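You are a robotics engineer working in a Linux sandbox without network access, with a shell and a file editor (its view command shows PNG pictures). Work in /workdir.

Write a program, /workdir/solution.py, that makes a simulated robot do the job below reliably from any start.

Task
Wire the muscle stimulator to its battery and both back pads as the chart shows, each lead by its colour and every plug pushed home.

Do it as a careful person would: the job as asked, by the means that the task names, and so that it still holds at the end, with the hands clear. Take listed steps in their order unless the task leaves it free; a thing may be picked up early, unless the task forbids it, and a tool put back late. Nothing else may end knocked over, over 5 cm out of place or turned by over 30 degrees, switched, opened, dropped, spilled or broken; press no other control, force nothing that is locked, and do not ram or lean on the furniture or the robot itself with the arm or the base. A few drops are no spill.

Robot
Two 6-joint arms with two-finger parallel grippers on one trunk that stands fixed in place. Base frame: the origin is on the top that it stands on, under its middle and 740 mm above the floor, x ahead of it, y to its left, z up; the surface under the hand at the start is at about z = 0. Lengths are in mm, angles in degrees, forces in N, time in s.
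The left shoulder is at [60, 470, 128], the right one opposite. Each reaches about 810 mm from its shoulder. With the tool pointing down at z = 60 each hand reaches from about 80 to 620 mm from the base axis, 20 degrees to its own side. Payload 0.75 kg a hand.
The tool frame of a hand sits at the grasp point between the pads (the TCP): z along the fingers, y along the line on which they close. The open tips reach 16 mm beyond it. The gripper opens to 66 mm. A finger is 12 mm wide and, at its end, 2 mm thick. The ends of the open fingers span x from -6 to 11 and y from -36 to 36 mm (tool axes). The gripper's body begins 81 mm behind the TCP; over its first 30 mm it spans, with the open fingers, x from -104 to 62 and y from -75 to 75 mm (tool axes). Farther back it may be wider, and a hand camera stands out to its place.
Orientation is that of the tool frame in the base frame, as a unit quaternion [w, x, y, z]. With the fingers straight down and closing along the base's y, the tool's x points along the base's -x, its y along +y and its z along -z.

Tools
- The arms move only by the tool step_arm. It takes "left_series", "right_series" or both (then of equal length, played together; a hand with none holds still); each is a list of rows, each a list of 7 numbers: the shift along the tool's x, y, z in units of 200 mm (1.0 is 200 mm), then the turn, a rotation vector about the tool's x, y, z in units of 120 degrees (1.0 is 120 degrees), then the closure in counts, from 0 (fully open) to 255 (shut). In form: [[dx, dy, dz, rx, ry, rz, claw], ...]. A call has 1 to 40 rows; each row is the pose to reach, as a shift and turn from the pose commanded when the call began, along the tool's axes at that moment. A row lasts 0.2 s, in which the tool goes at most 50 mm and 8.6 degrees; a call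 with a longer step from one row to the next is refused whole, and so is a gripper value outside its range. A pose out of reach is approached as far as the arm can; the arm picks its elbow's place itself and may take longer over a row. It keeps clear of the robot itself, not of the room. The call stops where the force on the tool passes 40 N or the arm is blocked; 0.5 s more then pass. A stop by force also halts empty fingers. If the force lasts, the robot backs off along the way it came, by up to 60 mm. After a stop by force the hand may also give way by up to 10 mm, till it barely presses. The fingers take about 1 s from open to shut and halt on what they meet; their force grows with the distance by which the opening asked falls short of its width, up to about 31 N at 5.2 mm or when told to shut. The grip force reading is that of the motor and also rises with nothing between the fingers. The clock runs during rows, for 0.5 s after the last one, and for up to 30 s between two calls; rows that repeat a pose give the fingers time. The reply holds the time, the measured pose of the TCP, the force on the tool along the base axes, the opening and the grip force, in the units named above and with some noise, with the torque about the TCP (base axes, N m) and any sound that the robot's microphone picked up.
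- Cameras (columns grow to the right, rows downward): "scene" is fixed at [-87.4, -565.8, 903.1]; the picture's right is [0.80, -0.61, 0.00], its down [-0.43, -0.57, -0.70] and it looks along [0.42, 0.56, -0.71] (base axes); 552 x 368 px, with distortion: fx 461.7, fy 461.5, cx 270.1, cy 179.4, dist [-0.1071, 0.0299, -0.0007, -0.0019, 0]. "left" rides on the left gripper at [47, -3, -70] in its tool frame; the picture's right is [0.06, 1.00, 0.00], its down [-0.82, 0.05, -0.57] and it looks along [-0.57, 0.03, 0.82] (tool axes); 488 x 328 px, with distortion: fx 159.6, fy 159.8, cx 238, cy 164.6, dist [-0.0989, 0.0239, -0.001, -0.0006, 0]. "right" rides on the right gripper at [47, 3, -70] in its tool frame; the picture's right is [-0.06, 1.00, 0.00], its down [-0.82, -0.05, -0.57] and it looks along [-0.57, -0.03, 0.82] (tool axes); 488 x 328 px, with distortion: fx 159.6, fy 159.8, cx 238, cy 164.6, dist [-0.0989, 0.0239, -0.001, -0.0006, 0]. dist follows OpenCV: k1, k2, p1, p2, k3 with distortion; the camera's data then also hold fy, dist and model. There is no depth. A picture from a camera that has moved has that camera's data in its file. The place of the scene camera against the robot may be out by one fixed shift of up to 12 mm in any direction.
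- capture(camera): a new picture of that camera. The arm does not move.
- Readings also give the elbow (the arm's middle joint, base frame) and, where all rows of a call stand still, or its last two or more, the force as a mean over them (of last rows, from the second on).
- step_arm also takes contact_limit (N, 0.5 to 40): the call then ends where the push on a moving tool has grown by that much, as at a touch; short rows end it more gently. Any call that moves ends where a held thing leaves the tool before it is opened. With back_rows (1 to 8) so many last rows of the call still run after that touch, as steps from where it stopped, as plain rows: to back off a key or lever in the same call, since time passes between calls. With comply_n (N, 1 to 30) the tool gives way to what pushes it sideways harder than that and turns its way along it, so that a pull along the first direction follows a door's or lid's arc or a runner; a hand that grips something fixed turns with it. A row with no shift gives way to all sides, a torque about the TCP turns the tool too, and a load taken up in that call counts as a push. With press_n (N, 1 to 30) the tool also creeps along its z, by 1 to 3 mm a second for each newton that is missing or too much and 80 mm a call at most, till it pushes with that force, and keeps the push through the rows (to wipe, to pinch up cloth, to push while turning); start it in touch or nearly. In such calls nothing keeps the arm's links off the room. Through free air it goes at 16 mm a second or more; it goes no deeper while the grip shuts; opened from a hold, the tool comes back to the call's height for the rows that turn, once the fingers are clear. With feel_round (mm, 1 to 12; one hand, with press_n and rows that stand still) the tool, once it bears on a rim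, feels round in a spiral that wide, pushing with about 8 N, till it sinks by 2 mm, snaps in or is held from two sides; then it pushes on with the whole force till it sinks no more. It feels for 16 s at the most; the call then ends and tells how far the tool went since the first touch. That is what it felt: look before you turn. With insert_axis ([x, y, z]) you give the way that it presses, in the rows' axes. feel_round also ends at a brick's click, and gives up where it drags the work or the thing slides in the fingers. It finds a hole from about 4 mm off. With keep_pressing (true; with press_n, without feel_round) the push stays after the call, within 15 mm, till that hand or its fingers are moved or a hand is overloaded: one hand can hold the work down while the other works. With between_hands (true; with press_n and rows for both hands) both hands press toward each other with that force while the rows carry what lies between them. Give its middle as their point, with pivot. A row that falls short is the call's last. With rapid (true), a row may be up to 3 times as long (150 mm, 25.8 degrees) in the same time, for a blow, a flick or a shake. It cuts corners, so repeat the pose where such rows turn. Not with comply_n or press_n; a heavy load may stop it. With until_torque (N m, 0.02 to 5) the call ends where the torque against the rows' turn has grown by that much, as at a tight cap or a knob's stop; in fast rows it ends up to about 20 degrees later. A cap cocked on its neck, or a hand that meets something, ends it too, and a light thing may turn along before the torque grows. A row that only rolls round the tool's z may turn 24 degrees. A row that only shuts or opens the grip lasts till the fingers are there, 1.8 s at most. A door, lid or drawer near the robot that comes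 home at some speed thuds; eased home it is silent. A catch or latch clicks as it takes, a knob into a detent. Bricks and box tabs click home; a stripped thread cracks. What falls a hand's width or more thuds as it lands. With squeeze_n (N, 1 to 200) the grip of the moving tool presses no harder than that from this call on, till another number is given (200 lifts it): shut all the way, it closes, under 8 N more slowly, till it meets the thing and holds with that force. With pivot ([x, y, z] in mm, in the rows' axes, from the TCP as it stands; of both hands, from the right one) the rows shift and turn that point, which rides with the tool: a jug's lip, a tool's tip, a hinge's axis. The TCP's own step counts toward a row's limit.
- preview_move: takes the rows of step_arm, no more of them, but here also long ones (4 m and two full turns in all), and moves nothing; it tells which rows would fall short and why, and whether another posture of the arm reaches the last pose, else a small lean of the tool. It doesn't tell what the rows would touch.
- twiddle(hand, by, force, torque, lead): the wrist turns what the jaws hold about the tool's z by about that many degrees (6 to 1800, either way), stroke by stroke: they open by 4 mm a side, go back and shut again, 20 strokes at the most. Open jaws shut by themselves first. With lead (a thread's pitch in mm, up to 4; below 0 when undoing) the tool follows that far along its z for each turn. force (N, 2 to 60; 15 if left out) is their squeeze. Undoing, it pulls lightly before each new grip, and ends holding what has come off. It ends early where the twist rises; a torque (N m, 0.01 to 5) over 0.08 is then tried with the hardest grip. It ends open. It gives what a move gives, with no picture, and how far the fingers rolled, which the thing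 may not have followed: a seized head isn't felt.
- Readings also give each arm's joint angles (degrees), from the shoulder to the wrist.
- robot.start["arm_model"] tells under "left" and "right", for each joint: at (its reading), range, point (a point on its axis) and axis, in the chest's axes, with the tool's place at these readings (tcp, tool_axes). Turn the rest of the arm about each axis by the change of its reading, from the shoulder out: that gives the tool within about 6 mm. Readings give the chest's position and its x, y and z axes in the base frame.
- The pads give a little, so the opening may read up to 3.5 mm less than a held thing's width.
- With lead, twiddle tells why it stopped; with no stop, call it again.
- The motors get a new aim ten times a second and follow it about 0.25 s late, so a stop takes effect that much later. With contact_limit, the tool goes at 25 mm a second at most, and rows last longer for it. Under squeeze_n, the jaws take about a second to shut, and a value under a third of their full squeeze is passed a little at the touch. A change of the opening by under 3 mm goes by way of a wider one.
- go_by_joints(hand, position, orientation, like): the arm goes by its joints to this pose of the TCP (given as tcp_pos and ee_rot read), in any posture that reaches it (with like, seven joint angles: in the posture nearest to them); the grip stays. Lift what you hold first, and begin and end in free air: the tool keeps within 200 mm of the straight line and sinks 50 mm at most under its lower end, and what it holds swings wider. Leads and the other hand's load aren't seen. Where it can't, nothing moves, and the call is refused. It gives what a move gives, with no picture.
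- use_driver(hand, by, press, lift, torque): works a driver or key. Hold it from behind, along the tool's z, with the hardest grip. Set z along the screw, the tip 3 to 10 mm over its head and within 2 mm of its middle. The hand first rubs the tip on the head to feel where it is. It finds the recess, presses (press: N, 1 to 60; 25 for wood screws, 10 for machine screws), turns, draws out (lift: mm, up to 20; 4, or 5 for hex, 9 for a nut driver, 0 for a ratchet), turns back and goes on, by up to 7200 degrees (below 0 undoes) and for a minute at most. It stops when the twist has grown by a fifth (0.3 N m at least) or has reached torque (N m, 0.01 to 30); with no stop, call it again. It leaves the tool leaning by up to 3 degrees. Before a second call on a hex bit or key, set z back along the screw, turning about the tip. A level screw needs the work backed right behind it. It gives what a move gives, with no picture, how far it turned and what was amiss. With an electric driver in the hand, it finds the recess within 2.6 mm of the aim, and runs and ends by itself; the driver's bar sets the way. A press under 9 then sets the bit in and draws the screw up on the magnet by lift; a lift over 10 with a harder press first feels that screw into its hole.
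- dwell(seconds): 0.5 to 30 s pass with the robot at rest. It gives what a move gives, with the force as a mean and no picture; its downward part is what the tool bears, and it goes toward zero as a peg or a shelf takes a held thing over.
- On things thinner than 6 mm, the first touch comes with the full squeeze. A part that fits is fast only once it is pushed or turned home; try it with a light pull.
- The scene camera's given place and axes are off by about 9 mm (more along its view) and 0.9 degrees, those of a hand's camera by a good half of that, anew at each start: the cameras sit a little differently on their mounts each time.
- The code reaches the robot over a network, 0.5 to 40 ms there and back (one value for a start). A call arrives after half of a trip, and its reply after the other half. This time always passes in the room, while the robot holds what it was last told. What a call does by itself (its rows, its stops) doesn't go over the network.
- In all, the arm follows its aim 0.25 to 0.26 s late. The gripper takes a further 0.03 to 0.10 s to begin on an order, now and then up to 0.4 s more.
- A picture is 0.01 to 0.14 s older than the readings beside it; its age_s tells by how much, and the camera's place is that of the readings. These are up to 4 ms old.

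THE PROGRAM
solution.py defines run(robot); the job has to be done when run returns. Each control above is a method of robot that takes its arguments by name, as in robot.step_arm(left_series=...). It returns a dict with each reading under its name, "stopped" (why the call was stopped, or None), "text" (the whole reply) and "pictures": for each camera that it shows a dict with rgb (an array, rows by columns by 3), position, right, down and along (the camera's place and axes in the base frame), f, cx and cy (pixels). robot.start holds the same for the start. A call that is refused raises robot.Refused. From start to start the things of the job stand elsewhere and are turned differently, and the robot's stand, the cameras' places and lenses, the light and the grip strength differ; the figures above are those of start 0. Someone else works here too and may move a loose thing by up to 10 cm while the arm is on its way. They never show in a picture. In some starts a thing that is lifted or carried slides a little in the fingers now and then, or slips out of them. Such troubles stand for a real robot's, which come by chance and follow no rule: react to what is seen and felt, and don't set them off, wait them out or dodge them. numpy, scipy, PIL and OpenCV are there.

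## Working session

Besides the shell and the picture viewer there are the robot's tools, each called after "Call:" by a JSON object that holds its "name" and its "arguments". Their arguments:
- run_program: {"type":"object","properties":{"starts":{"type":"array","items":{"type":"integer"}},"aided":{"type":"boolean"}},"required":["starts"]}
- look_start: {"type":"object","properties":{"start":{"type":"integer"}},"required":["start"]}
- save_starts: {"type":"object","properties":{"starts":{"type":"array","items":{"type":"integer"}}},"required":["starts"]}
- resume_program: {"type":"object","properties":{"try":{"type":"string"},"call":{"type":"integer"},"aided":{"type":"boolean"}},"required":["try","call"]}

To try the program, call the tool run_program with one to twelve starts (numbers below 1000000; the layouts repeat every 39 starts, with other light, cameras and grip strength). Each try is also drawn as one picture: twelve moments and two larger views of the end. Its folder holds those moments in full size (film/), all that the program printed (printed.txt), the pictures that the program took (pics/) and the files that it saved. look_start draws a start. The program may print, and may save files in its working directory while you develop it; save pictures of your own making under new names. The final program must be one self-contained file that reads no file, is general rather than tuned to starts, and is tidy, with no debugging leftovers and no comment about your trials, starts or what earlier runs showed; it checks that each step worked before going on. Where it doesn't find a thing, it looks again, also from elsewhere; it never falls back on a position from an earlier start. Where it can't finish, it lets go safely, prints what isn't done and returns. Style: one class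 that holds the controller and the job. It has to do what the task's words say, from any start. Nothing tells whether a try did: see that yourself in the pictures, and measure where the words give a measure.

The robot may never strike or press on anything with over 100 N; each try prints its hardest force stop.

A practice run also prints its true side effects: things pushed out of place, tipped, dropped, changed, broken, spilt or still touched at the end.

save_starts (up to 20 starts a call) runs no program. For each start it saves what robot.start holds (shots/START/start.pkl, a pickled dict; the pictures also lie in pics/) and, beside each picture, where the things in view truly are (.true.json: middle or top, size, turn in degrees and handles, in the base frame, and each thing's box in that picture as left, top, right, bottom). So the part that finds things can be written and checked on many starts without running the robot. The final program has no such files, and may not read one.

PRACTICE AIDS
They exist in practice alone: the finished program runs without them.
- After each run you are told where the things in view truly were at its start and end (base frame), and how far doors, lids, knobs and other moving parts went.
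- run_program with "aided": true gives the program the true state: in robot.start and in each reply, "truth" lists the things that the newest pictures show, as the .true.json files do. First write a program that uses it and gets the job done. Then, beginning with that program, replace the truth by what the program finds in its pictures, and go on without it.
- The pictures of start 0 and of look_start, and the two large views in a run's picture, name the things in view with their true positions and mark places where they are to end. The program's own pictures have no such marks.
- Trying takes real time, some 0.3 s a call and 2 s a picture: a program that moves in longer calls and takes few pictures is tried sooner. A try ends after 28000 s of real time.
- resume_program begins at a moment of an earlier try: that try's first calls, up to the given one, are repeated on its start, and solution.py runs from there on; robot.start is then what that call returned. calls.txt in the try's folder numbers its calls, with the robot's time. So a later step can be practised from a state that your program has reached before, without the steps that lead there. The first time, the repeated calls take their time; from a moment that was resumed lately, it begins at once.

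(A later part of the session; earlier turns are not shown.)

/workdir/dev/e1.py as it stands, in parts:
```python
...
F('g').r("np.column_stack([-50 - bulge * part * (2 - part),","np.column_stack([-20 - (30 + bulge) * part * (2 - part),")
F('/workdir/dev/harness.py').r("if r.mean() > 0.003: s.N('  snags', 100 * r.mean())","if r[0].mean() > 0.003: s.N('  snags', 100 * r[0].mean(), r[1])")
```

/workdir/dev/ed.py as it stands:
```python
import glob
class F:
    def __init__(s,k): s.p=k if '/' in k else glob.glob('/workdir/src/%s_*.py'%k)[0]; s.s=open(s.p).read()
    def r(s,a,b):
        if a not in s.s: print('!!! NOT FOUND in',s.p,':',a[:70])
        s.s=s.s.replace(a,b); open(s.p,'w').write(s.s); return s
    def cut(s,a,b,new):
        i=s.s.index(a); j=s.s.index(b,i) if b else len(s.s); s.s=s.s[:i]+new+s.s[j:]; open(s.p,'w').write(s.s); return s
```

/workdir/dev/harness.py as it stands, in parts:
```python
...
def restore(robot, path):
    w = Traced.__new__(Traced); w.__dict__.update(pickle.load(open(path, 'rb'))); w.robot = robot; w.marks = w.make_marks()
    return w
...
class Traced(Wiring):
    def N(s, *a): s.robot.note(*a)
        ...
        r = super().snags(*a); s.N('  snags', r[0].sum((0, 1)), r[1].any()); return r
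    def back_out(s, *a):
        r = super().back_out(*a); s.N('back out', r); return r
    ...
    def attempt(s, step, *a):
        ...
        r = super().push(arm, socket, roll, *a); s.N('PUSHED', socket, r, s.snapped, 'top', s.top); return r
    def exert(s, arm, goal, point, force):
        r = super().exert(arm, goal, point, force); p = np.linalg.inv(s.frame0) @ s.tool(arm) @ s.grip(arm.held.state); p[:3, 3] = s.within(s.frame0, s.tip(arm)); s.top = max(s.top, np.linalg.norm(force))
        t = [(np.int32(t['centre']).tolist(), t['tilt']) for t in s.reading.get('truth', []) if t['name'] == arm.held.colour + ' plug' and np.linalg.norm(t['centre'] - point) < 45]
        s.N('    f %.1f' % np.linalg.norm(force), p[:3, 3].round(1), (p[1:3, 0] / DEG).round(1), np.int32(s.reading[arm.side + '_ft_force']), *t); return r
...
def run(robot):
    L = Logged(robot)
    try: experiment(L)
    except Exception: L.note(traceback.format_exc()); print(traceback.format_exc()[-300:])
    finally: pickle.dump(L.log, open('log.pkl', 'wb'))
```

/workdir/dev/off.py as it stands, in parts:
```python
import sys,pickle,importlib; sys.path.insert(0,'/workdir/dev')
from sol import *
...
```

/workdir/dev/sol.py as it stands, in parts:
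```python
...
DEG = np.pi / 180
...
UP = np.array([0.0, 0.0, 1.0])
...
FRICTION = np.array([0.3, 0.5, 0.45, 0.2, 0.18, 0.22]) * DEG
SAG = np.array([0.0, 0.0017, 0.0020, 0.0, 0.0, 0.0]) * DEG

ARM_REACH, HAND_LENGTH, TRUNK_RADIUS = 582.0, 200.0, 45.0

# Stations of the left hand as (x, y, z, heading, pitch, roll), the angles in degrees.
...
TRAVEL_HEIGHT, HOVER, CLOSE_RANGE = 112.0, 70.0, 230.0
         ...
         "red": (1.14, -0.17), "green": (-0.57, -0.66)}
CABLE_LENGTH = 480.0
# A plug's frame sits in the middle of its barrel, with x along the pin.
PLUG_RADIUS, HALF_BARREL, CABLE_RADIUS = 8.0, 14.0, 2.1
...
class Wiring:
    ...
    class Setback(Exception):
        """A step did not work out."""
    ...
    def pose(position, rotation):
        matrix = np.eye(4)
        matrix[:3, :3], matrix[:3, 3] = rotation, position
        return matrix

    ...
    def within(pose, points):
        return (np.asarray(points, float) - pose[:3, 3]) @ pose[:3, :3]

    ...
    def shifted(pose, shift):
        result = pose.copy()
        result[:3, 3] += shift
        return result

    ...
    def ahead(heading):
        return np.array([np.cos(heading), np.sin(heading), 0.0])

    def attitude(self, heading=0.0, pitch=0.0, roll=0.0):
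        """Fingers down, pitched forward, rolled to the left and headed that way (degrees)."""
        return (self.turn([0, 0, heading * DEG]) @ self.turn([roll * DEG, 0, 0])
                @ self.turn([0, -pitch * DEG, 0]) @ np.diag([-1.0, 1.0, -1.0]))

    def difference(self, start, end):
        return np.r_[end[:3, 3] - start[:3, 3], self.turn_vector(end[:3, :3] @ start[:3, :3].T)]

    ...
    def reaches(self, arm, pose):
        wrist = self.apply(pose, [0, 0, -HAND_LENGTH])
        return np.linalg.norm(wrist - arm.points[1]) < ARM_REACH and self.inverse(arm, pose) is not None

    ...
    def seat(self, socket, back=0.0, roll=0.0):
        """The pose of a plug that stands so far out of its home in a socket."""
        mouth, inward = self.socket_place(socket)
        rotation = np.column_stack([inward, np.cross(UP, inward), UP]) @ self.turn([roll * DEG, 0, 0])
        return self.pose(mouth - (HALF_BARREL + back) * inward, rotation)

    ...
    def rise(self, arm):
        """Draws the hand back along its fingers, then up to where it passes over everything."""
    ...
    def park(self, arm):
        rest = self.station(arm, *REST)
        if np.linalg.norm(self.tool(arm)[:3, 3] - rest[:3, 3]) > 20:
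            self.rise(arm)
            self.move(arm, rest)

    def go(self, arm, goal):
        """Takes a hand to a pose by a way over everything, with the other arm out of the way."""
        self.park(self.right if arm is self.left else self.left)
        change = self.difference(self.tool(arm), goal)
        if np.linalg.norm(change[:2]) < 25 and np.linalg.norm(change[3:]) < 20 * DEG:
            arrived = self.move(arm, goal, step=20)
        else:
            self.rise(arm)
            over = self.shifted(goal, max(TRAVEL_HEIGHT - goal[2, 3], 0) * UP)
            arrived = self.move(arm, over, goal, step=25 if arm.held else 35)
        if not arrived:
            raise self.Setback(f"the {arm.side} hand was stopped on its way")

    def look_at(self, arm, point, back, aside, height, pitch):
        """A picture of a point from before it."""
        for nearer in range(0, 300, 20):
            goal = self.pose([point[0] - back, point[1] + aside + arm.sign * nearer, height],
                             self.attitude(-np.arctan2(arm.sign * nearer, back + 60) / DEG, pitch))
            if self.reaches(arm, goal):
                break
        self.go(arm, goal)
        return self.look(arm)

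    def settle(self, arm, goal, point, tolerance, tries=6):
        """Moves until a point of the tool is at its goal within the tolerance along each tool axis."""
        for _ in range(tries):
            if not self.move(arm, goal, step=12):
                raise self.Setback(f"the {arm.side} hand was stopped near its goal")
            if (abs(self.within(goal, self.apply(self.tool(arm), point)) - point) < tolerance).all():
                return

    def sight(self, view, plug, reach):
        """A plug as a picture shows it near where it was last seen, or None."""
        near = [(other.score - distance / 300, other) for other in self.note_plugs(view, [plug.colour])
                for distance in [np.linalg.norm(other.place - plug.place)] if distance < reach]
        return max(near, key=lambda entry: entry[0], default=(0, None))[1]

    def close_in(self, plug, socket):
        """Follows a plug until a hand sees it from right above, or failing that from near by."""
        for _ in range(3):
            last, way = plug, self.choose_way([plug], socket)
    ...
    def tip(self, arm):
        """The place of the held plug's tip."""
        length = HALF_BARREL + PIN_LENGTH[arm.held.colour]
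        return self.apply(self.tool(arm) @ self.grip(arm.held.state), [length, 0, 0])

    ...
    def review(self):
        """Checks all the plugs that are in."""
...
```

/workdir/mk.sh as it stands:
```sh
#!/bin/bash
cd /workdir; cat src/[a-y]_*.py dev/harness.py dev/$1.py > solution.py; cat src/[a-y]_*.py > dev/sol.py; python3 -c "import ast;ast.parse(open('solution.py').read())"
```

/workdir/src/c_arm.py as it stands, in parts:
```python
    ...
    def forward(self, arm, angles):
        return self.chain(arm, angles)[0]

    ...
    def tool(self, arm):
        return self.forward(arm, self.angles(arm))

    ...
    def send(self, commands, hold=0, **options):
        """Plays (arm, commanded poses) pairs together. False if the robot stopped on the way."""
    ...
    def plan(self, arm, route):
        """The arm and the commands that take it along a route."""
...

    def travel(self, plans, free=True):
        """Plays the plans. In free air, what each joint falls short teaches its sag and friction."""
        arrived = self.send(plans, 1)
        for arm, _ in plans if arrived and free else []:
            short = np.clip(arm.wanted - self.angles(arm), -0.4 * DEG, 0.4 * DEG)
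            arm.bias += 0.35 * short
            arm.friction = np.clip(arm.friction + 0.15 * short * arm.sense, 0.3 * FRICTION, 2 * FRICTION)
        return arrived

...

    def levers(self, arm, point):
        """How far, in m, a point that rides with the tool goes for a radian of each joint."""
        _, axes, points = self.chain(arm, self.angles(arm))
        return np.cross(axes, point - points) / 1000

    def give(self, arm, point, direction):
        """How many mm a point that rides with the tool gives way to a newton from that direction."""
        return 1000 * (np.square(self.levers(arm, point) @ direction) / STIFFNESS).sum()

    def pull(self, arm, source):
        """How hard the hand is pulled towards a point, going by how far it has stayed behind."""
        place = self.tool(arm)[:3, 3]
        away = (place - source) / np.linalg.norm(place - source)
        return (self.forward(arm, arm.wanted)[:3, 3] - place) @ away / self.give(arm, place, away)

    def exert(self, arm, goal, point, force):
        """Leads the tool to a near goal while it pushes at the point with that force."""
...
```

Call:
{"name": "resume_program", "arguments": {"try": "020_start126", "call": 375}}

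```text
start 126: the program ran to its end; ended at 462 s after 50 calls; force stops 0; side effects: st red lead a is still touched; picture: runs/023_start126/film.png
truly, at the start (base frame, mm): green lead middle [186.0, 38.0, 3.0]; green plug middle [155.0, 300.0, 8.0], turned 7.0 degrees; green plug middle [214.0, -224.0, 8.0], turned -174.0 degrees; red lead middle [354.0, -57.0, 3.0]; red plug middle [352.0, 206.0, 8.0], turned -176.0 degrees; red plug middle [350.0, -318.0, 8.0], turned -5.0 degrees; black lead middle [291.0, 116.0, 3.0]; black plug middle [283.0, 378.0, 8.0], turned 3.0 degrees; black plug middle [298.0, -145.0, 8.0], turned -179.0 degrees; blue lead middle [355.0, 28.0, 4.0]; blue plug middle [342.0, 287.0, 8.0], turned -3.0 degrees; blue plug middle [313.0, -221.0, 8.0], turned 157.0 degrees; yellow lead middle [383.0, 83.0, 3.0]; yellow plug middle [387.0, 347.0, 8.0], turned 179.0 degrees; yellow plug middle [382.0, -181.0, 8.0], turned 0.0 degrees; battery box middle [439.0, 172.0, 40.0], turned -87.0 degrees
truly, at the end (base frame, mm): green lead middle [234.0, -56.0, 10.0]; green plug middle [420.0, -62.0, 40.0], turned -87.0 degrees; green plug middle [211.0, -233.0, 8.0], turned -151.0 degrees; red lead middle [335.0, 111.0, 38.0]; red plug middle [372.0, 307.0, 110.0], turned 85.0 degrees; red plug middle [415.0, 33.0, 40.0], turned -86.0 degrees; black lead middle [245.0, 196.0, 20.0]; black plug middle [283.0, 403.0, 8.0], turned -35.0 degrees; black plug middle [410.0, 81.0, 40.0], turned -86.0 degrees; blue lead middle [310.0, -98.0, 17.0]; blue plug middle [422.0, -110.0, 40.0], turned 93.0 degrees; blue plug middle [407.0, -202.0, 40.0], turned 89.0 degrees; yellow lead middle [287.0, 55.0, 21.0]; yellow plug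 middle [381.0, 224.0, 12.0], turned -80.0 degrees; yellow plug middle [416.0, -15.0, 40.0], turned -88.0 degrees; left back pad middle [485.0, 310.0, 48.0], turned -90.0 degrees
```

```bash
cd /workdir; grep " at \|scene\|SAYS" runs/023_start126/notes.txt | cut -c1-110; cd dev; python3 - <<'EOF'
import cv2, glob, numpy as np
fs = sorted(glob.glob('../runs/023_start126/pics/*scene.png'), key=lambda f: int(f.split('/')[-1].split('_')[0]))[-5:]
ims = [cv2.resize(cv2.imread(f)[100:260, 160:400], None, fx=2.5, fy=2.5, interpolation=cv2.INTER_CUBIC) for f in fs]; ims.append(0 * ims[0])
cv2.imwrite('../v/a.png', np.vstack([np.hstack(ims[:3]), np.hstack(ims[3:])]))
EOF
```

```text
[10 19s] lifted scene
[11 22s]  at [315. 207. 112.] pull -0.15 [ 0.12 -0.03 -0.04 -0.13 -0.    0.17]
[12 26s]  at [320. 217. 112.] pull -0.0 [ 0.06  0.06 -0.29 -0.05  0.36  0.1 ]
[13 30s]  at [324. 227. 114.] pull -0.26 [-0.01 -0.04 -0.14 -0.19 -0.06  0.08]
[14 34s]  at [329. 236. 115.] pull 0.1 [ 0.01  0.06 -0.19 -0.28  0.22  0.19]
[15 38s]  at [336. 246. 117.] pull 0.19 [-0.02 -0.1  -0.05  0.03  0.1  -0.25]
[16 44s]  at [340. 256. 118.] pull 0.17 [ 0.01  0.06 -0.25 -0.1   0.38  0.01]
[17 49s]  at [345. 267. 119.] pull -0.17 [ 0.09  0.09 -0.25 -0.29  0.16  0.39]
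[18 54s]  at [350. 275. 121.] pull 0.51 [-0.21 -0.14  0.2  -0.25 -0.22 -0.16]
[19 59s]  at [354. 283. 123.] pull 0.94 [-0.5   0.27 -0.1  -0.28  0.26 -0.24]
[20 66s]  at [359. 290. 125.] pull 1.7 [-0.8   0.13  0.17 -0.63  0.07 -0.2 ]
[21 73s]  at [365. 298. 126.] pull 2.53 [-1.   -0.07  0.16 -0.55  0.54 -0.25]
[22 74s] taut scene
[25 93s] back scene
[26 96s]  at [186. 144. 112.] pull -0.16 [ 0.09  0.17 -0.15 -0.06 -0.07  0.04]
[27 99s]  at [183. 157. 111.] pull 0.2 [ 0.3   0.07 -0.1  -0.05 -0.02  0.37]
[28 102s]  at [179. 168. 111.] pull 0.55 [ 0.13 -0.23  0.07 -0.02  0.24  0.18]
[29 105s]  at [174. 182. 111.] pull 0.11 [ 0.15  0.11 -0.15 -0.09  0.22  0.28]
[30 109s]  at [173. 197. 112.] pull 0.4 [ 0.52  0.38 -0.33  0.23  0.23  0.06]
[31 113s]  at [167. 209. 113.] pull -0.02 [ 0.1   0.44 -0.12  0.26  0.04  0.12]
[32 118s]  at [163. 221. 114.] pull 0.26 [ 0.11  0.24  0.28  0.26 -0.32  0.05]
[33 123s]  at [159. 232. 114.] pull 0.7 [-0.12 -0.1   0.53  0.26 -0.26 -0.05]
[34 126s]  at [155. 246. 114.] pull 0.64 [-0.14  0.05  0.38  0.28 -0.11 -0.07]
[35 129s]  at [151. 259. 114.] pull 0.33 [-0.21  0.15  0.23  0.29 -0.08 -0.14]
[36 130s] drawn scene
[38 138s] return scene
[39 140s]  at [317. 210. 112.] pull 0.15 [ 0.36 -0.16  0.11 -0.1   0.04  0.44]
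[40 143s]  at [322. 219. 113.] pull -0.16 [ 0.28 -0.14  0.19 -0.19 -0.21  0.33]
[41 145s]  at [327. 229. 115.] pull -0.15 [ 0.23 -0.12  0.12 -0.07 -0.12  0.38]
[42 149s]  at [332. 239. 116.] pull -0.5 [ 0.3   0.15 -0.16 -0.08  0.18  0.47]
[43 151s]  at [338. 249. 117.] pull -0.37 [ 0.51 -0.16  0.16 -0.4  -0.14  0.69]
[44 154s]  at [342. 259. 118.] pull -0.5 [ 0.38 -0.12  0.08 -0.16 -0.16  0.33]
[45 156s]  at [347. 268. 120.] pull -0.46 [ 0.15 -0.03  0.07  0.05 -0.26 -0.02]
[46 160s]  at [352. 278. 121.] pull -0.47 [ 0.23  0.09 -0.06 -0.06 -0.03  0.31]
[47 163s]  at [357. 287. 122.] pull -0.24 [ 0.2  -0.06 -0.03 -0.23 -0.06  0.1 ]
[48 166s]  at [362. 297. 123.] pull -0.11 [ 0.07 -0.14  0.05  0.   -0.12  0.13]
[49 169s]  at [367. 307. 124.] pull -0.14 [ 0.18 -0.14  0.05 -0.36 -0.17  0.25]
[50 170s] again scene
```

View /workdir/v/a.png

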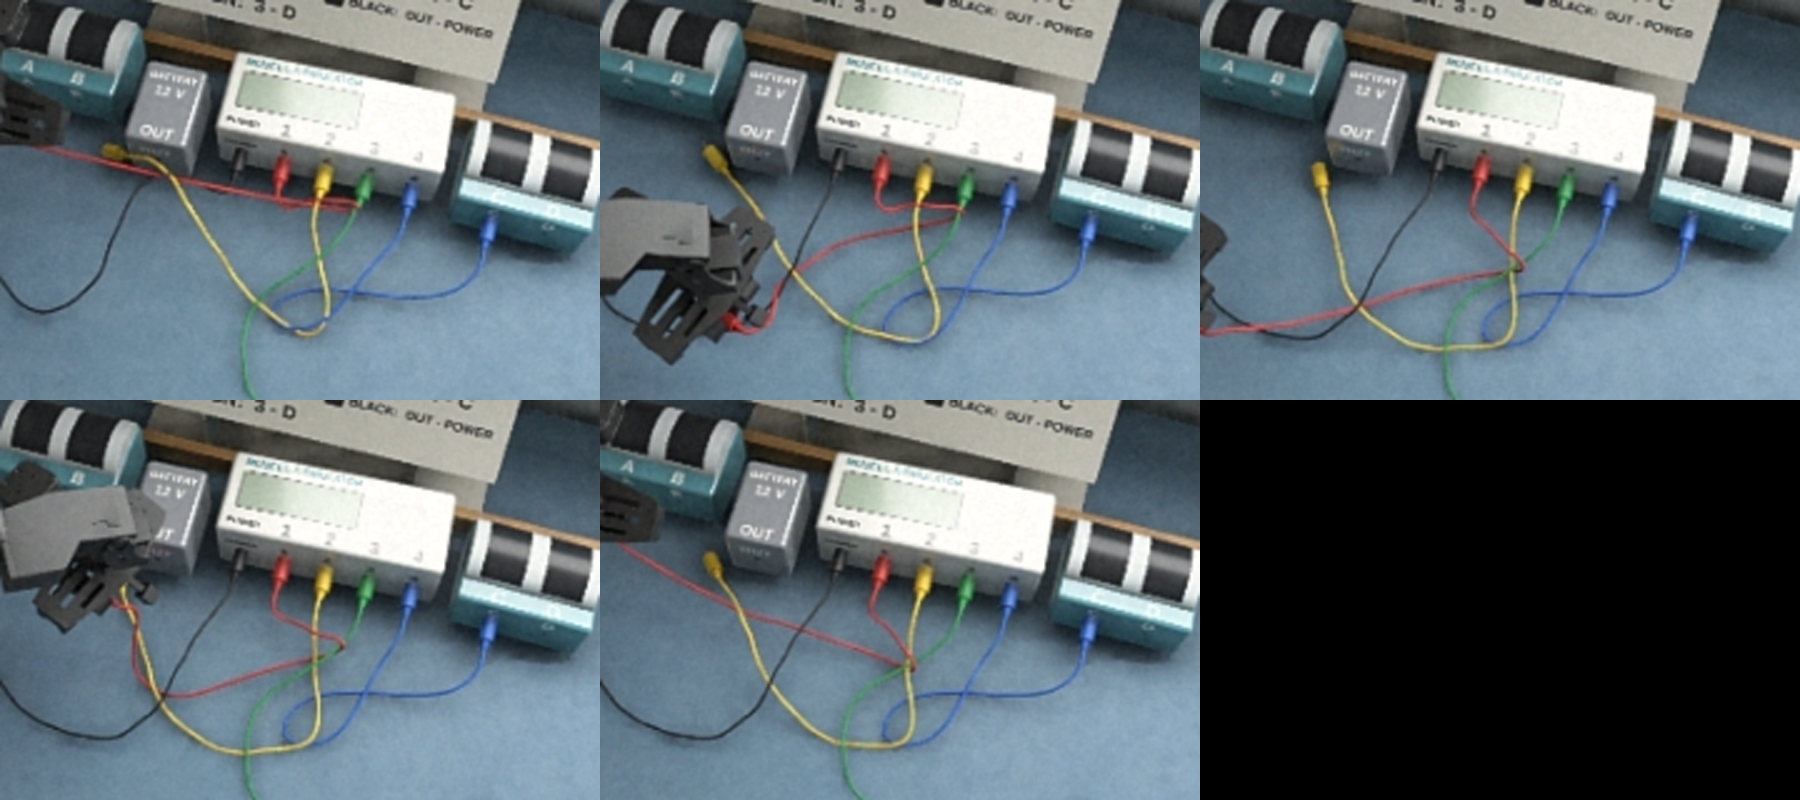

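```bash
cd /workdir/dev; cat x5.py; cat > /tmp/e5.py <<'EOF'
import sys; sys.path.insert(0, '/workdir/dev')
from ed import F
F('c').cut('    def pull(', '    def exert(', '''    def pull(self, arm, source):
        """How hard the hand is pulled towards a point, going by how much more it trails than friction explains."""
        place = self.tool(arm)[:3, 3]
        away = (place - source) / np.linalg.norm(place - source)
        return ((self.forward(arm, arm.wanted)[:3, 3] - place) @ away - FREE_TRAIL) / self.give(arm, place, away)

''').cut('    def travel(', '    def levers(', '''    def travel(self, arm, route, free=True):
        """Follows a route. In free air, what each joint falls short teaches its sag and friction."""
        arrived = self.send([self.plan(arm, route)], 1)
        if arrived and free:
            short = np.clip(arm.wanted - self.angles(arm), -0.4 * DEG, 0.4 * DEG)
            arm.bias += 0.35 * short
            arm.friction = np.clip(arm.friction + 0.15 * short * arm.sense, 0.3 * FRICTION, 2 * FRICTION)
        return arrived

    def move(self, arm, *goals, step=35.0, free=True):
        return self.travel(arm, self.route(arm, goals, step), free)

''')
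F('a').r('''SAG = np.array([0.0, 0.0017, 0.0020, 0.0, 0.0, 0.0]) * DEG
''', '''SAG = np.array([0.0, 0.0017, 0.0020, 0.0, 0.0, 0.0]) * DEG
# How far the tool may come to rest behind its goal with nothing holding it back.
FREE_TRAIL = 3.0
''')
F('f').cut('    def go(', '    def look_at(', '''    def go(self, arm, goal):
        """Takes a hand to a pose by a way over everything, with the other arm out of the way."""
        self.park(self.right if arm is self.left else self.left)
        change, goals, step = self.difference(self.tool(arm), goal), [goal], 20
        if np.linalg.norm(change[:2]) > 25 or np.linalg.norm(change[3:]) > 20 * DEG:
            self.rise(arm)
            goals, step = [self.shifted(goal, max(TRAVEL_HEIGHT - goal[2, 3], 0) * UP), goal], 25 if arm.held else 35
        ties = [socket for socket in self.filled if arm.held and self.wiring[socket] == arm.held.colour]
        if ties:
            self.carry(arm, goals, self.seat(ties[0])[:3, 3])
        elif not self.move(arm, *goals, step=step):
            raise self.Setback(f"the {arm.side} hand was stopped on its way")

    def draw(self, arm, goals, tie, limit):
        """Moves through the goals, feeling the cable's pull after each stretch away from the tie.

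        False if it stopped where the pull passed the limit (N).
        """
        route, first = self.route(arm, goals, 18), 0
        spans = [max(np.linalg.norm(self.forward(arm, angles)[:3, 3] - tie), SLACK_SPAN)
                 for angles in [self.angles(arm), *route]]
        for last in range(1, len(spans)):
            outward = spans[last] - min(spans[first:last])
            if outward > 12 or last == len(route):
                if not self.travel(arm, route[first:last], free=False):
                    raise self.Setback(f"the {arm.side} hand was stopped on its way")
                if outward > 0 and self.pull(arm, tie) > limit:
                    return False
                first = last
        return True

    def carry(self, arm, goals, tie):
        """Carries a plug whose lead is plugged in at the tie.

        A cable that comes taut has hooked round another plug, and is drawn off that towards the robot.
        """
        for limit in (0.8, 2, 4):
            if self.draw(arm, goals, tie, limit):
                return
            out = (self.tool(arm)[:3, 3] - tie)[:2]
            spans = np.minimum(np.linalg.norm(out) + [-50, 100], CABLE_LENGTH - 70)
            for bearing in np.sign(out[1]) * np.arange(145, 100, -5):
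                detour = [self.pose([*tie[:2], TRAVEL_HEIGHT] + span * self.ahead(bearing * DEG),
                                    self.attitude(bearing / 2)) for span in spans]
                if all(pose[0, 3] > 140 and np.linalg.norm(pose[:2, 3] - arm.points[0, :2]) > 190
                       and self.reaches(arm, pose) for pose in detour):
                    self.draw(arm, detour, tie, 2)
                    break
        raise self.Setback(f"the {arm.held.colour} cable is caught")

''')
F('a').r('''CABLE_LENGTH = 480.0
''', '''# A cable's length, and the span within which it is slack however it runs.
CABLE_LENGTH, SLACK_SPAN = 480.0, 190.0
''')
F('/workdir/dev/harness.py').r('''    def back_out(s''', '''    def pull(s, arm, source):
        r = super().pull(arm, source); p = s.tool(arm)[:3, 3]; d = np.linalg.norm(p - source); g = s.give(arm, p, (p - source) / d)
        s.N('    pull', r, 'lag', r * g + FREE_TRAIL, 'give', g, 'span', int(d), np.int32(p)); return r
    def draw(s, *a):
        r = super().draw(*a)
        if not r: s.N('TAUT', a[-1])
        return r
    def back_out(s''')
EOF
python3 /tmp/e5.py; cat > x6.py <<'EOF'
def experiment(L):
    w = restore(L, '/workdir/runs/020_start126/ck_375.pkl')
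    w.attempt(w.serve, 'B')
    # a half-way insertion, to try the drawing out
    exert, state = Traced.exert, dict(on=True)
    def half(s, arm, goal, point, force):
        r = exert(s, arm, goal, point, force)
        return r and not (state['on'] and s.within(s.frame0, s.tip(arm))[0] > 7.3)
    back = Traced.back_out
    def back_out(s, *a):
        state['on'] = False; return back(s, *a)
    Traced.exert, Traced.back_out = half, back_out
    w.attempt(w.serve, 'A'); state['on'] = False
    Traced.prepare = lambda s: None
    w.run()
EOF
cd ..; ./mk.sh x6
```

```text
class Forced(Traced):
    def handles(s, plug, socket):
        r = super().handles(plug, socket)
        return r if s.tried[socket] else sorted(r, key=lambda p: p.part != 'top')
def experiment(L):
    n = int(os.getcwd().split('start')[-1])
    (Forced if n in (22,) else Traced)(L).run()
```

Call:
{"name": "resume_program", "arguments": {"try": "020_start126", "call": 375}}

```text
start 126: the program ran to its end; ended at 737 s after 309 calls; force stops 0; side effects: none; picture: runs/024_start126/film.png
truly, at the start (base frame, mm): green lead middle [186.0, 38.0, 3.0]; green plug middle [155.0, 300.0, 8.0], turned 7.0 degrees; green plug middle [214.0, -224.0, 8.0], turned -174.0 degrees; red lead middle [354.0, -57.0, 3.0]; red plug middle [352.0, 206.0, 8.0], turned -176.0 degrees; red plug middle [350.0, -318.0, 8.0], turned -5.0 degrees; black lead middle [291.0, 116.0, 3.0]; black plug middle [283.0, 378.0, 8.0], turned 3.0 degrees; black plug middle [298.0, -145.0, 8.0], turned -179.0 degrees; blue lead middle [355.0, 28.0, 4.0]; blue plug middle [342.0, 287.0, 8.0], turned -3.0 degrees; blue plug middle [313.0, -221.0, 8.0], turned 157.0 degrees; yellow lead middle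 [383.0, 83.0, 3.0]; yellow plug middle [387.0, 347.0, 8.0], turned 179.0 degrees; yellow plug middle [382.0, -181.0, 8.0], turned 0.0 degrees; battery box middle [439.0, 172.0, 40.0], turned -87.0 degrees
truly, at the end (base frame, mm): green lead middle [302.0, -127.0, 17.0]; green plug middle [420.0, -62.0, 40.0], turned -87.0 degrees; green plug middle [420.0, -272.0, 40.0], turned -87.0 degrees; red lead middle [333.0, 95.0, 19.0]; red plug middle [423.0, 280.0, 40.0], turned 91.0 degrees; red plug middle [415.0, 34.0, 40.0], turned -89.0 degrees; black lead middle [258.0, 119.0, 22.0]; black plug middle [376.0, 167.0, 41.0], turned -94.0 degrees; black plug middle [410.0, 81.0, 40.0], turned -88.0 degrees; blue lead middle [312.0, -116.0, 16.0]; blue plug middle [422.0, -110.0, 40.0], turned 93.0 degrees; blue plug middle [414.0, -213.0, 40.0], turned 96.0 degrees; yellow lead middle [323.0, 155.0, 17.0]; yellow plug middle [422.0, 340.0, 40.0], turned -88.0 degrees; yellow plug middle [417.0, -14.0, 40.0], turned -88.0 degrees; ridged roller middle [295.0, -424.0, 24.0], turned -90.0 degrees
Setback: a plug was pulled out.
Setback: a plug was pulled out.
All ten plugs are home.
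```

```bash
cd /workdir; grep -v "     f \|settle\|follow\|grip\|saw\|snags\|checkpoint\|in reach" runs/024_start126/notes.txt | cut -c1-110 | head -120
```

```text
[0 0s] == NEXT B ['red(317,216 h71 s0.97 c0.0)']
[2 2s] take red(317,215 h71) barrel 0 crowd 0.0 apart left True 0 15 0
[7 10s]   closed 14.2 28.5 [316.52 212.7   22.54] [1.1, -1.6, 4.7] 200
[10 25s]     pull -2.11 lag -0.35 give 1.58 span 216 [319 214 114]
[11 31s]     pull -2.18 lag -1.15 give 1.9 span 231 [329 235 117]
[12 38s]     pull -1.31 lag 0.08 give 2.23 span 245 [339 254 119]
[13 46s]     pull -0.74 lag 1.13 give 2.53 span 260 [349 272 121]
[14 54s]     pull 0.6 lag 4.65 give 2.75 span 274 [359 289 124]
[15 63s]     pull 0.91 lag 5.58 give 2.82 span 282 [364 298 125]
[15 63s] TAUT 0.8
[16 81s] step_arm SAYS ['heard: pop']
[16 81s]     pull -2.49 lag -0.44 give 1.38 span 247 [243 199 113]
[17 84s]     pull -2.29 lag -0.22 give 1.4 span 262 [232 211 113]
[18 88s]     pull -2.54 lag -0.63 give 1.43 span 279 [220 223 113]
[19 92s]     pull -2.19 lag -0.18 give 1.45 span 295 [208 234 113]
[20 96s]     pull -2.08 lag -0.07 give 1.48 span 311 [196 246 113]
[21 102s]     pull -2.64 lag -0.94 give 1.49 span 328 [185 259 114]
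[22 107s]     pull -2.35 lag -0.55 give 1.51 span 344 [173 271 113]
[23 112s]     pull -2.58 lag -0.99 give 1.54 span 361 [161 283 113]
[24 116s]     pull -1.78 lag 0.21 give 1.57 span 376 [150 294 113]
[26 130s]   refresh left pad False [0. 0. 0.] 0
[27 137s]     pull -2.76 lag -1.76 give 1.73 span 306 [315 305 141]
[29 140s]   refresh left pad True [-0.56 -0.01 -0.41] 4
[29 140s] SETBACK a plug was pulled out
[30 146s]     pull -1.76 lag -0.81 give 2.16 span 322 [322 325 144]
[31 151s]     pull -1.53 lag -1.28 give 2.8 span 339 [330 343 151]
[32 155s]     pull -1.01 lag -0.61 give 3.58 span 355 [339 360 157]
[33 159s]     pull -0.91 lag -0.46 give 3.78 span 360 [342 366 159]
[34 160s] lay left [304.  308.7]
[40 179s] == NEXT A ['yellow(385,217 h67 s0.91 c0.0)']
[45 188s] take yellow(408,243 h19) barrel 0 crowd 0.0 apart left True 0 15 -16
[51 196s]   closed 14.2 29.4 [404.84 243.76  24.07] [-2.8, -0.6, 3.3] 200
[54 204s]     pull -0.96 lag -0.05 give 3.19 span 297 [378 270 115]
[55 207s]     pull -1.17 lag -0.68 give 3.16 span 312 [373 285 119]
[56 210s]     pull -1.27 lag -0.94 give 3.11 span 327 [369 299 121]
[57 213s]     pull -1.37 lag -1.22 give 3.09 span 342 [366 313 124]
[59 216s]   refresh left pad False [0. 0. 0.] 0
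[60 221s]     pull -1.42 lag 0.3 give 1.9 span 355 [314 311 142]
[62 224s]   refresh left pad True [-0.01  0.06 -0.08] 3
[62 224s] SETBACK a plug was pulled out
[63 228s]     pull -1.25 lag 0.09 give 2.33 span 371 [323 330 143]
[64 231s]     pull -0.99 lag 0.02 give 3.0 span 388 [333 348 150]
[65 234s]     pull -0.94 lag -0.6 give 3.81 span 406 [341 367 157]
[66 238s]     pull -0.98 lag -0.95 give 4.03 span 412 [344 373 160]
[67 238s] lay left [352.   311.82]
[73 260s] == REVIEW
[75 263s]   refresh stimulator True [0.81 0.81 0.2 ] 2
[75 263s] GAP POWER [ 0.4 -1. ]
[77 265s]   refresh stimulator True [ 0.5  -0.41  0.03] 2
[77 265s] GAP 1 [1. 0.]
[80 272s]   refresh stimulator True [-1.05 -0.14  0.06] 4
[80 272s] GAP 2 [1.3 0. ]
[82 274s]   refresh stimulator True [ 0.75 -0.1   0.07] 3
[82 275s] GAP 3 [4.6 0. ]
[84 277s]   refresh stimulator True [-0.94  0.01 -0.04] 4
[84 277s] GAP 3 [ 4.6 -0.5]
[86 279s]   refresh stimulator True [ 0.18  0.04 -0.06] 3
[86 279s] GAP 3 [ 5.2 -0.5]
[89 284s]   closed 14.2 28.8 [407.5  -64.63  53.69] [-4.2, -3.9, 2.1]
[89 284s] push 3 right 0 slack 4.58
[95 293s] step_arm SAYS ['heard: snap']
[96 295s] PUSHED 3 True True top 2.51
[100 299s]   refresh stimulator True [3.21 0.22 0.04] 3
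[100 300s] GAP 3 [ 1.6 -0.5]
[102 302s]   refresh stimulator True [-0.64 -0.26  0.17] 3
[102 302s] GAP 4 [0.7 0. ]
[104 304s]   refresh right pad True [ 0.33 -0.47 -0.08] 3
[104 304s] GAP C [ 0.7 -0.5]
[104 304s] scan yellow blue black red green
[111 315s] == NEXT A ['yellow(354,317 h19 s0.82 c0.0)']
[114 322s] take yellow(353,313 h17) barrel 0 crowd 0.0 apart left True 0 15 0
[119 329s]   closed 14.2 29.7 [350.04 312.2   21.67] [-0.3, -1.6, 3.9] 200
[122 341s]     pull -1.35 lag -1.15 give 3.07 span 343 [365 313 126]
[123 342s]   refresh left pad False [0. 0. 0.] 0
[124 348s]     pull -1.88 lag -0.62 give 1.92 span 356 [315 312 141]
[126 352s]   refresh left pad True [-0.3  -0.03  0.76] 3
[127 362s]     pull -0.95 lag -0.23 give 3.41 span 358 [363 338  54]
[134 377s] push A left 0 slack 0 [0. 0. 0.]
[144 400s] step_arm SAYS ['heard: snap']
[145 402s] PUSHED A True True top 4.45
[149 408s]   refresh left pad True [ 0.29 -0.41 -1.06] 2
[149 408s] GAP A [1.6 0. ]
[149 408s] == NEXT B ['red(292,326 h27 s0.86 c0.0)']
[153 412s] take red(291,323 h24) barrel 0 crowd 0.0 apart left True 0 15 0
[158 420s]   closed 14.2 29.2 [288.5  320.91  21.82] [-0.3, -1.6, 5.6] 200
[162 439s]   refresh left pad False [0. 0. 0.] 0
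[163 446s]     pull -2.11 lag -0.97 give 1.88 span 303 [321 306 135]
[164 450s]     pull -2.43 lag -1.19 give 1.72 span 306 [313 306 139]
[165 451s]   refresh left pad True [-0.46 -0.59 -0.22] 3
[173 480s] push B left 0 slack 0 [0. 0. 0.]
[183 503s] step_arm SAYS ['heard: snap']
[184 505s] PUSHED B True True top 2.14
[188 510s]   refresh left pad False [0. 0. 0.] 1
[190 513s]   refresh left pad True [-0.19 -0.73 -0.93] 2
[190 513s] GAP B [ 0.4 -0.5]
[190 513s] == NEXT D ['green(204,-229 h-61 s0.92 c0.0)']
[195 522s] take green(204,-230 h-61) barrel 0 crowd 0.0 apart right True 0 15 0
[200 529s]   closed 14.2 28.8 [ 202.35 -228.14   22.25] [-0.2, -0.3, 2.2] 200
[204 547s]   refresh right pad False [0. 0. 0.] 0
[205 551s]     pull -4.17 lag -1.6 give 1.1 span 221 [ 312 -239  131]
[206 555s]     pull -4.34 lag -0.88 give 0.89 span 233 [ 293 -238  138]
[208 560s]   refresh right pad True [ 0.62 -0.38  0.67] 3
[216 584s] push D right 0 slack 18.63 [0. 0. 0.]
[233 621s] step_arm SAYS ['heard: snap']
[234 623s] PUSHED D True True top 6.54
[238 629s]   refresh right pad False [0. 0. 0.] 0
[240 632s]   refresh right pad True [-2.36 -0.72  5.41] 2
[240 632s] GAP D [1.3 0.5]
[240 632s] == NEXT OUT ['black(288,408 h48 s0.92 c0.0)']
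[245 640s] take black(286,405 h48) barrel 0 crowd 0.0 apart left True 0 15 0
[250 647s]   closed 14.2 28.5 [284.77 401.71  22.32] [1.1, -2.2, 3.3] 200
[254 665s]   refresh battery False [0. 0. 0.] 0
[255 670s]     pull -5.22 lag -1.03 give 0.77 span 206 [266 194 138]
[257 673s]   refresh battery True [ 0.03 -0.24  0.06] 3
[266 697s] push OUT left 0 slack 45.71 [0. 0. 0.]
[276 716s] step_arm SAYS ['heard: snap']
[277 718s] PUSHED OUT True True top 3.33
[281 723s]   refresh battery True [-0.23 -0.01  1.35] 3
[281 723s] GAP OUT [-0.5  0. ]
[281 723s] == REVIEW
```

```bash
cd /workdir/dev; cat > /tmp/e6.py <<'EOF'
import sys; sys.path.insert(0, '/workdir/dev')
from ed import F
F('f').cut('    def carry(', '    def look_at(', '''    def carry(self, arm, goals, tie):
        """Carries a plug whose lead is plugged in at the tie."""
        for limit in (0.4, 1.5, 3.5):
            if self.draw(arm, goals, tie, limit):
                return
            self.unhook(arm, tie)
        raise self.Setback(f"the {arm.held.colour} cable is caught")

    def unhook(self, arm, tie):
        """Slackens a cable that has hooked round another plug, and draws it off that towards the robot."""
        pose = self.tool(arm)
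        out = (pose[:3, 3] - tie) * [1, 1, 0]
        span = np.linalg.norm(out)
        self.move(arm, self.shifted(pose, -70 * out / span), step=18, free=False)
        self.rise(arm)
        for bearing in np.sign(out[1]) * np.arange(145, 100, -5):
            detour = [self.pose([*tie[:2], TRAVEL_HEIGHT] + radius * self.ahead(bearing * DEG),
                                self.attitude(bearing / 2))
                      for radius in (span - 50, min(span + 100, CABLE_LENGTH - 70))]
            if all(goal[0, 3] > 140 and np.linalg.norm(goal[:2, 3] - arm.points[0, :2]) > 190
                   and self.reaches(arm, goal) for goal in detour):
                self.draw(arm, detour, tie, 1.5)
                return

''')
F('/workdir/dev/x6.py').r('''    # a half''', '''    if w.popped: w.review()
    # a half''').r('''    w.run()''', '''    w.attempt(w.serve, 'A'); w.park(w.left)''')
EOF
python3 /tmp/e6.py; cd ..; ./mk.sh x6; cd runs; for r in 020_*; do echo -n "$(grep -c 'refresh.*False' $r/notes.txt) "; done
```

```text
11 9 7 7 11 9 8 8 9 6 4 9 
```

Call:
{"name": "resume_program", "arguments": {"try": "020_start126", "call": 375}}

```text
start 126: the program ran to its end; ended at 586 s after 170 calls; force stops 0; side effects: none; picture: runs/025_start126/film.png
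truly, at the start (base frame, mm): green lead middle [186.0, 38.0, 3.0]; green plug middle [155.0, 300.0, 8.0], turned 7.0 degrees; green plug middle [214.0, -224.0, 8.0], turned -174.0 degrees; red lead middle [354.0, -57.0, 3.0]; red plug middle [352.0, 206.0, 8.0], turned -176.0 degrees; red plug middle [350.0, -318.0, 8.0], turned -5.0 degrees; black lead middle [291.0, 116.0, 3.0]; black plug middle [283.0, 378.0, 8.0], turned 3.0 degrees; black plug middle [298.0, -145.0, 8.0], turned -179.0 degrees; blue lead middle [355.0, 28.0, 4.0]; blue plug middle [342.0, 287.0, 8.0], turned -3.0 degrees; blue plug middle [313.0, -221.0, 8.0], turned 157.0 degrees; yellow lead middle [383.0, 83.0, 3.0]; yellow plug middle [387.0, 347.0, 8.0], turned 179.0 degrees; yellow plug middle [382.0, -181.0, 8.0], turned 0.0 degrees; battery box middle [439.0, 172.0, 40.0], turned -87.0 degrees
truly, at the end (base frame, mm): green lead middle [241.0, -51.0, 16.0]; green plug middle [420.0, -62.0, 40.0], turned -88.0 degrees; green plug middle [230.0, -223.0, 8.0], turned 30.0 degrees; red lead middle [358.0, 90.0, 20.0]; red plug middle [423.0, 281.0, 40.0], turned 89.0 degrees; red plug middle [416.0, 34.0, 40.0], turned 93.0 degrees; black lead middle [246.0, 191.0, 15.0]; black plug middle [283.0, 403.0, 8.0], turned -30.0 degrees; black plug middle [411.0, 82.0, 40.0], turned -88.0 degrees; blue lead middle [311.0, -97.0, 17.0]; blue plug middle [423.0, -110.0, 40.0], turned 93.0 degrees; blue plug middle [407.0, -202.0, 40.0], turned 89.0 degrees; yellow lead middle [318.0, 152.0, 17.0]; yellow plug middle [423.0, 341.0, 40.0], turned -90.0 degrees; yellow plug middle [418.0, -14.0, 40.0], turned -88.0 degrees; ridged roller middle [295.0, -424.0, 24.0], turned -90.0 degrees
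Setback: the plug for socket A is not home.
```

```bash
cd /workdir; grep -v "     f \|settle\|follow\|grip\|saw\|snags\|checkpoint\|in reach\|pull -\|refresh" runs/025_start126/notes.txt | cut -c1-110 | head -70; cat runs/020_*/notes.txt | grep "refresh.*False" | awk '{print $4,$5}' | sort | uniq -c
```

```text
[0 0s] == NEXT B ['red(317,216 h71 s0.97 c0.0)']
[2 3s] take red(317,215 h71) barrel 0 crowd 0.0 apart left True 0 15 0
[7 10s]   closed 14.3 28.9 [316.18 213.1   22.57] [0.4, -2.3, 6.0] 200
[14 56s]     pull 0.37 lag 4.02 give 2.76 span 275 [359 290 123]
[27 121s] push B left 0 slack 0 [0. 0. 0.]
[38 147s] step_arm SAYS ['heard: snap']
[39 149s] PUSHED B True True top 3.91
[43 155s] GAP B [1.3 0. ]
[43 155s] == NEXT A ['yellow(385,217 h67 s0.91 c0.0)']
[45 159s] take yellow(394,225 h51) barrel 0 crowd 0.54 NEAR left True 0 15 -25
[53 186s]   closed 14.6 7.0 [386.77 225.98  24.52] [-6.4, 4.1, 1.4] 8
[58 205s]   closed 14.0 27.9 [333.62 245.26 100.09] [3.1, -2.9, -3.9]
[75 264s] push A left 0 slack 0 [0. 0. 0.]
[82 279s] PUSHED A True False top 1.66
[88 287s] GAP A [ 8.2 -0.5]
[90 290s] GAP A [ 8.2 -1. ]
[93 297s]   closed 14.2 29.0 [411.68 339.23  52.84] [0.1, -0.7, 4.2]
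[93 297s] push A left 0 slack 0
[98 307s] PUSHED A True False top 3.52
[104 316s] GAP A [ 6.1 -0.5]
[106 319s] GAP A [ 5.8 -0.5]
[114 330s]   closed 14.2 29.0 [413.14 340.79  53.07] [3.5, -1.2, 0.1]
[116 337s] back out True
[116 337s] SETBACK the plug for socket A is not home
[124 364s] lay left [337.   342.03]
[130 384s] == NEXT A ['yellow(339,345 h14 s0.90 c0.0)']
[132 387s] take yellow(339,345 h14) barrel 0 crowd 0.0 apart left True 0 15 0
[137 395s]   closed 14.2 29.3 [336.93 344.5   22.84] [1.6, -0.6, 4.8] 200
[152 440s] push A left 0 slack 0 [0. 0. 0.]
[162 457s] step_arm SAYS ['heard: snap']
[163 459s] PUSHED A True True top 4.51
[169 466s] GAP A [1.3 0. ]
     10 battery False
     46 left pad
     39 right pad
      3 stimulator False
```

```bash
cd /workdir; grep "pull" runs/025_start126/notes.txt | cut -c1-110 | head -9; cat > dev/x6.py <<'EOF'
def experiment(L):
    global FREE_TRAIL
    FREE_TRAIL = 2.0
    w = restore(L, '/workdir/runs/020_start126/ck_375.pkl')
    w.attempt(w.serve, 'B'); w.park(w.left)
EOF
./mk.sh x6
```

```text
[10 25s]     pull -2.39 lag -0.84 give 1.61 span 217 [319 216 114]
[11 31s]     pull -2.11 lag -1.09 give 1.94 span 231 [329 236 116]
[12 38s]     pull -1.42 lag -0.21 give 2.26 span 246 [340 255 118]
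[13 46s]     pull -0.8 lag 0.98 give 2.53 span 261 [349 273 121]
[14 56s]     pull 0.37 lag 4.02 give 2.76 span 275 [359 290 123]
[15 66s]     pull -1.08 lag -0.15 give 2.93 span 288 [365 304 124]
[17 80s]     pull -1.7 lag -0.21 give 1.89 span 301 [323 304 139]
[18 86s]     pull -1.59 lag 0.25 give 1.73 span 304 [315 304 140]
[59 211s]     pull -1.89 lag -1.37 give 2.31 span 296 [341 265 105]
```

Call:
{"name": "resume_program", "arguments": {"try": "020_start126", "call": 375}}

```text
start 126: the program ran to its end; ended at 476 s after 57 calls; force stops 0; side effects: none; picture: runs/026_start126/film.png
truly, at the start (base frame, mm): green lead middle [186.0, 38.0, 3.0]; green plug middle [155.0, 300.0, 8.0], turned 7.0 degrees; green plug middle [214.0, -224.0, 8.0], turned -174.0 degrees; red lead middle [354.0, -57.0, 3.0]; red plug middle [352.0, 206.0, 8.0], turned -176.0 degrees; red plug middle [350.0, -318.0, 8.0], turned -5.0 degrees; black lead middle [291.0, 116.0, 3.0]; black plug middle [283.0, 378.0, 8.0], turned 3.0 degrees; black plug middle [298.0, -145.0, 8.0], turned -179.0 degrees; blue lead middle [355.0, 28.0, 4.0]; blue plug middle [342.0, 287.0, 8.0], turned -3.0 degrees; blue plug middle [313.0, -221.0, 8.0], turned 157.0 degrees; yellow lead middle [383.0, 83.0, 3.0]; yellow plug middle [387.0, 347.0, 8.0], turned 179.0 degrees; yellow plug middle [382.0, -181.0, 8.0], turned 0.0 degrees; battery box middle [439.0, 172.0, 40.0], turned -87.0 degrees
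truly, at the end (base frame, mm): green lead middle [233.0, -58.0, 9.0]; green plug middle [420.0, -62.0, 40.0], turned -87.0 degrees; green plug middle [211.0, -233.0, 8.0], turned -151.0 degrees; red lead middle [348.0, 91.0, 15.0]; red plug middle [423.0, 280.0, 40.0], turned 90.0 degrees; red plug middle [415.0, 34.0, 40.0], turned -87.0 degrees; black lead middle [245.0, 195.0, 15.0]; black plug middle [285.0, 401.0, 8.0], turned -31.0 degrees; black plug middle [410.0, 81.0, 40.0], turned -86.0 degrees; blue lead middle [310.0, -96.0, 18.0]; blue plug middle [422.0, -110.0, 40.0], turned 93.0 degrees; blue plug middle [407.0, -202.0, 40.0], turned 89.0 degrees; yellow lead middle [299.0, 44.0, 10.0]; yellow plug middle [393.0, 228.0, 8.0], turned -29.0 degrees; yellow plug middle [416.0, -15.0, 40.0], turned -87.0 degrees; ridged roller middle [295.0, -424.0, 24.0], turned -90.0 degrees
```

```bash
cd /workdir; grep "pull\|TAUT\|SAYS" runs/026_start126/notes.txt | cut -c1-80; sed -i 's/^FREE_TRAIL = 3.0/FREE_TRAIL = 2.0/' src/a_head.py; ./mk.sh x3
```

```text
[12 26s]     pull -0.35 lag 1.46 give 1.55 span 213 [318 211 111]
[13 32s]     pull -0.56 lag 0.95 give 1.88 span 228 [329 232 115]
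[14 38s]     pull -0.39 lag 1.13 give 2.21 span 243 [339 252 118]
[15 45s]     pull -0.38 lag 1.05 give 2.5 span 260 [348 272 121]
[16 52s]     pull 1.06 lag 4.85 give 2.68 span 274 [357 288 123]
[16 52s] TAUT 0.4
[18 75s]     pull -1.17 lag 0.61 give 1.19 span 217 [275 186 113]
[19 80s]     pull -1.1 lag 0.5 give 1.36 span 238 [250 193 112]
[20 85s]     pull -0.88 lag 0.78 give 1.38 span 254 [239 205 112]
[21 89s]     pull -1.29 lag 0.18 give 1.42 span 270 [226 217 112]
[22 94s]     pull -1.29 lag 0.14 give 1.44 span 286 [214 229 112]
[23 100s]     pull -1.22 lag 0.21 give 1.47 span 303 [202 240 113]
[24 105s]     pull -1.03 lag 0.48 give 1.48 span 319 [191 252 113]
[25 110s]     pull -0.12 lag 1.82 give 1.49 span 334 [181 264 112]
[26 115s]     pull -0.41 lag 1.38 give 1.51 span 350 [169 276 113]
[27 121s]     pull -0.58 lag 1.11 give 1.54 span 367 [157 288 113]
[30 147s]     pull -1.46 lag -0.72 give 1.86 span 301 [322 304 139]
[31 151s]     pull -0.83 lag 0.6 give 1.69 span 303 [314 302 142]
[51 202s] step_arm SAYS ['heard: snap']
```

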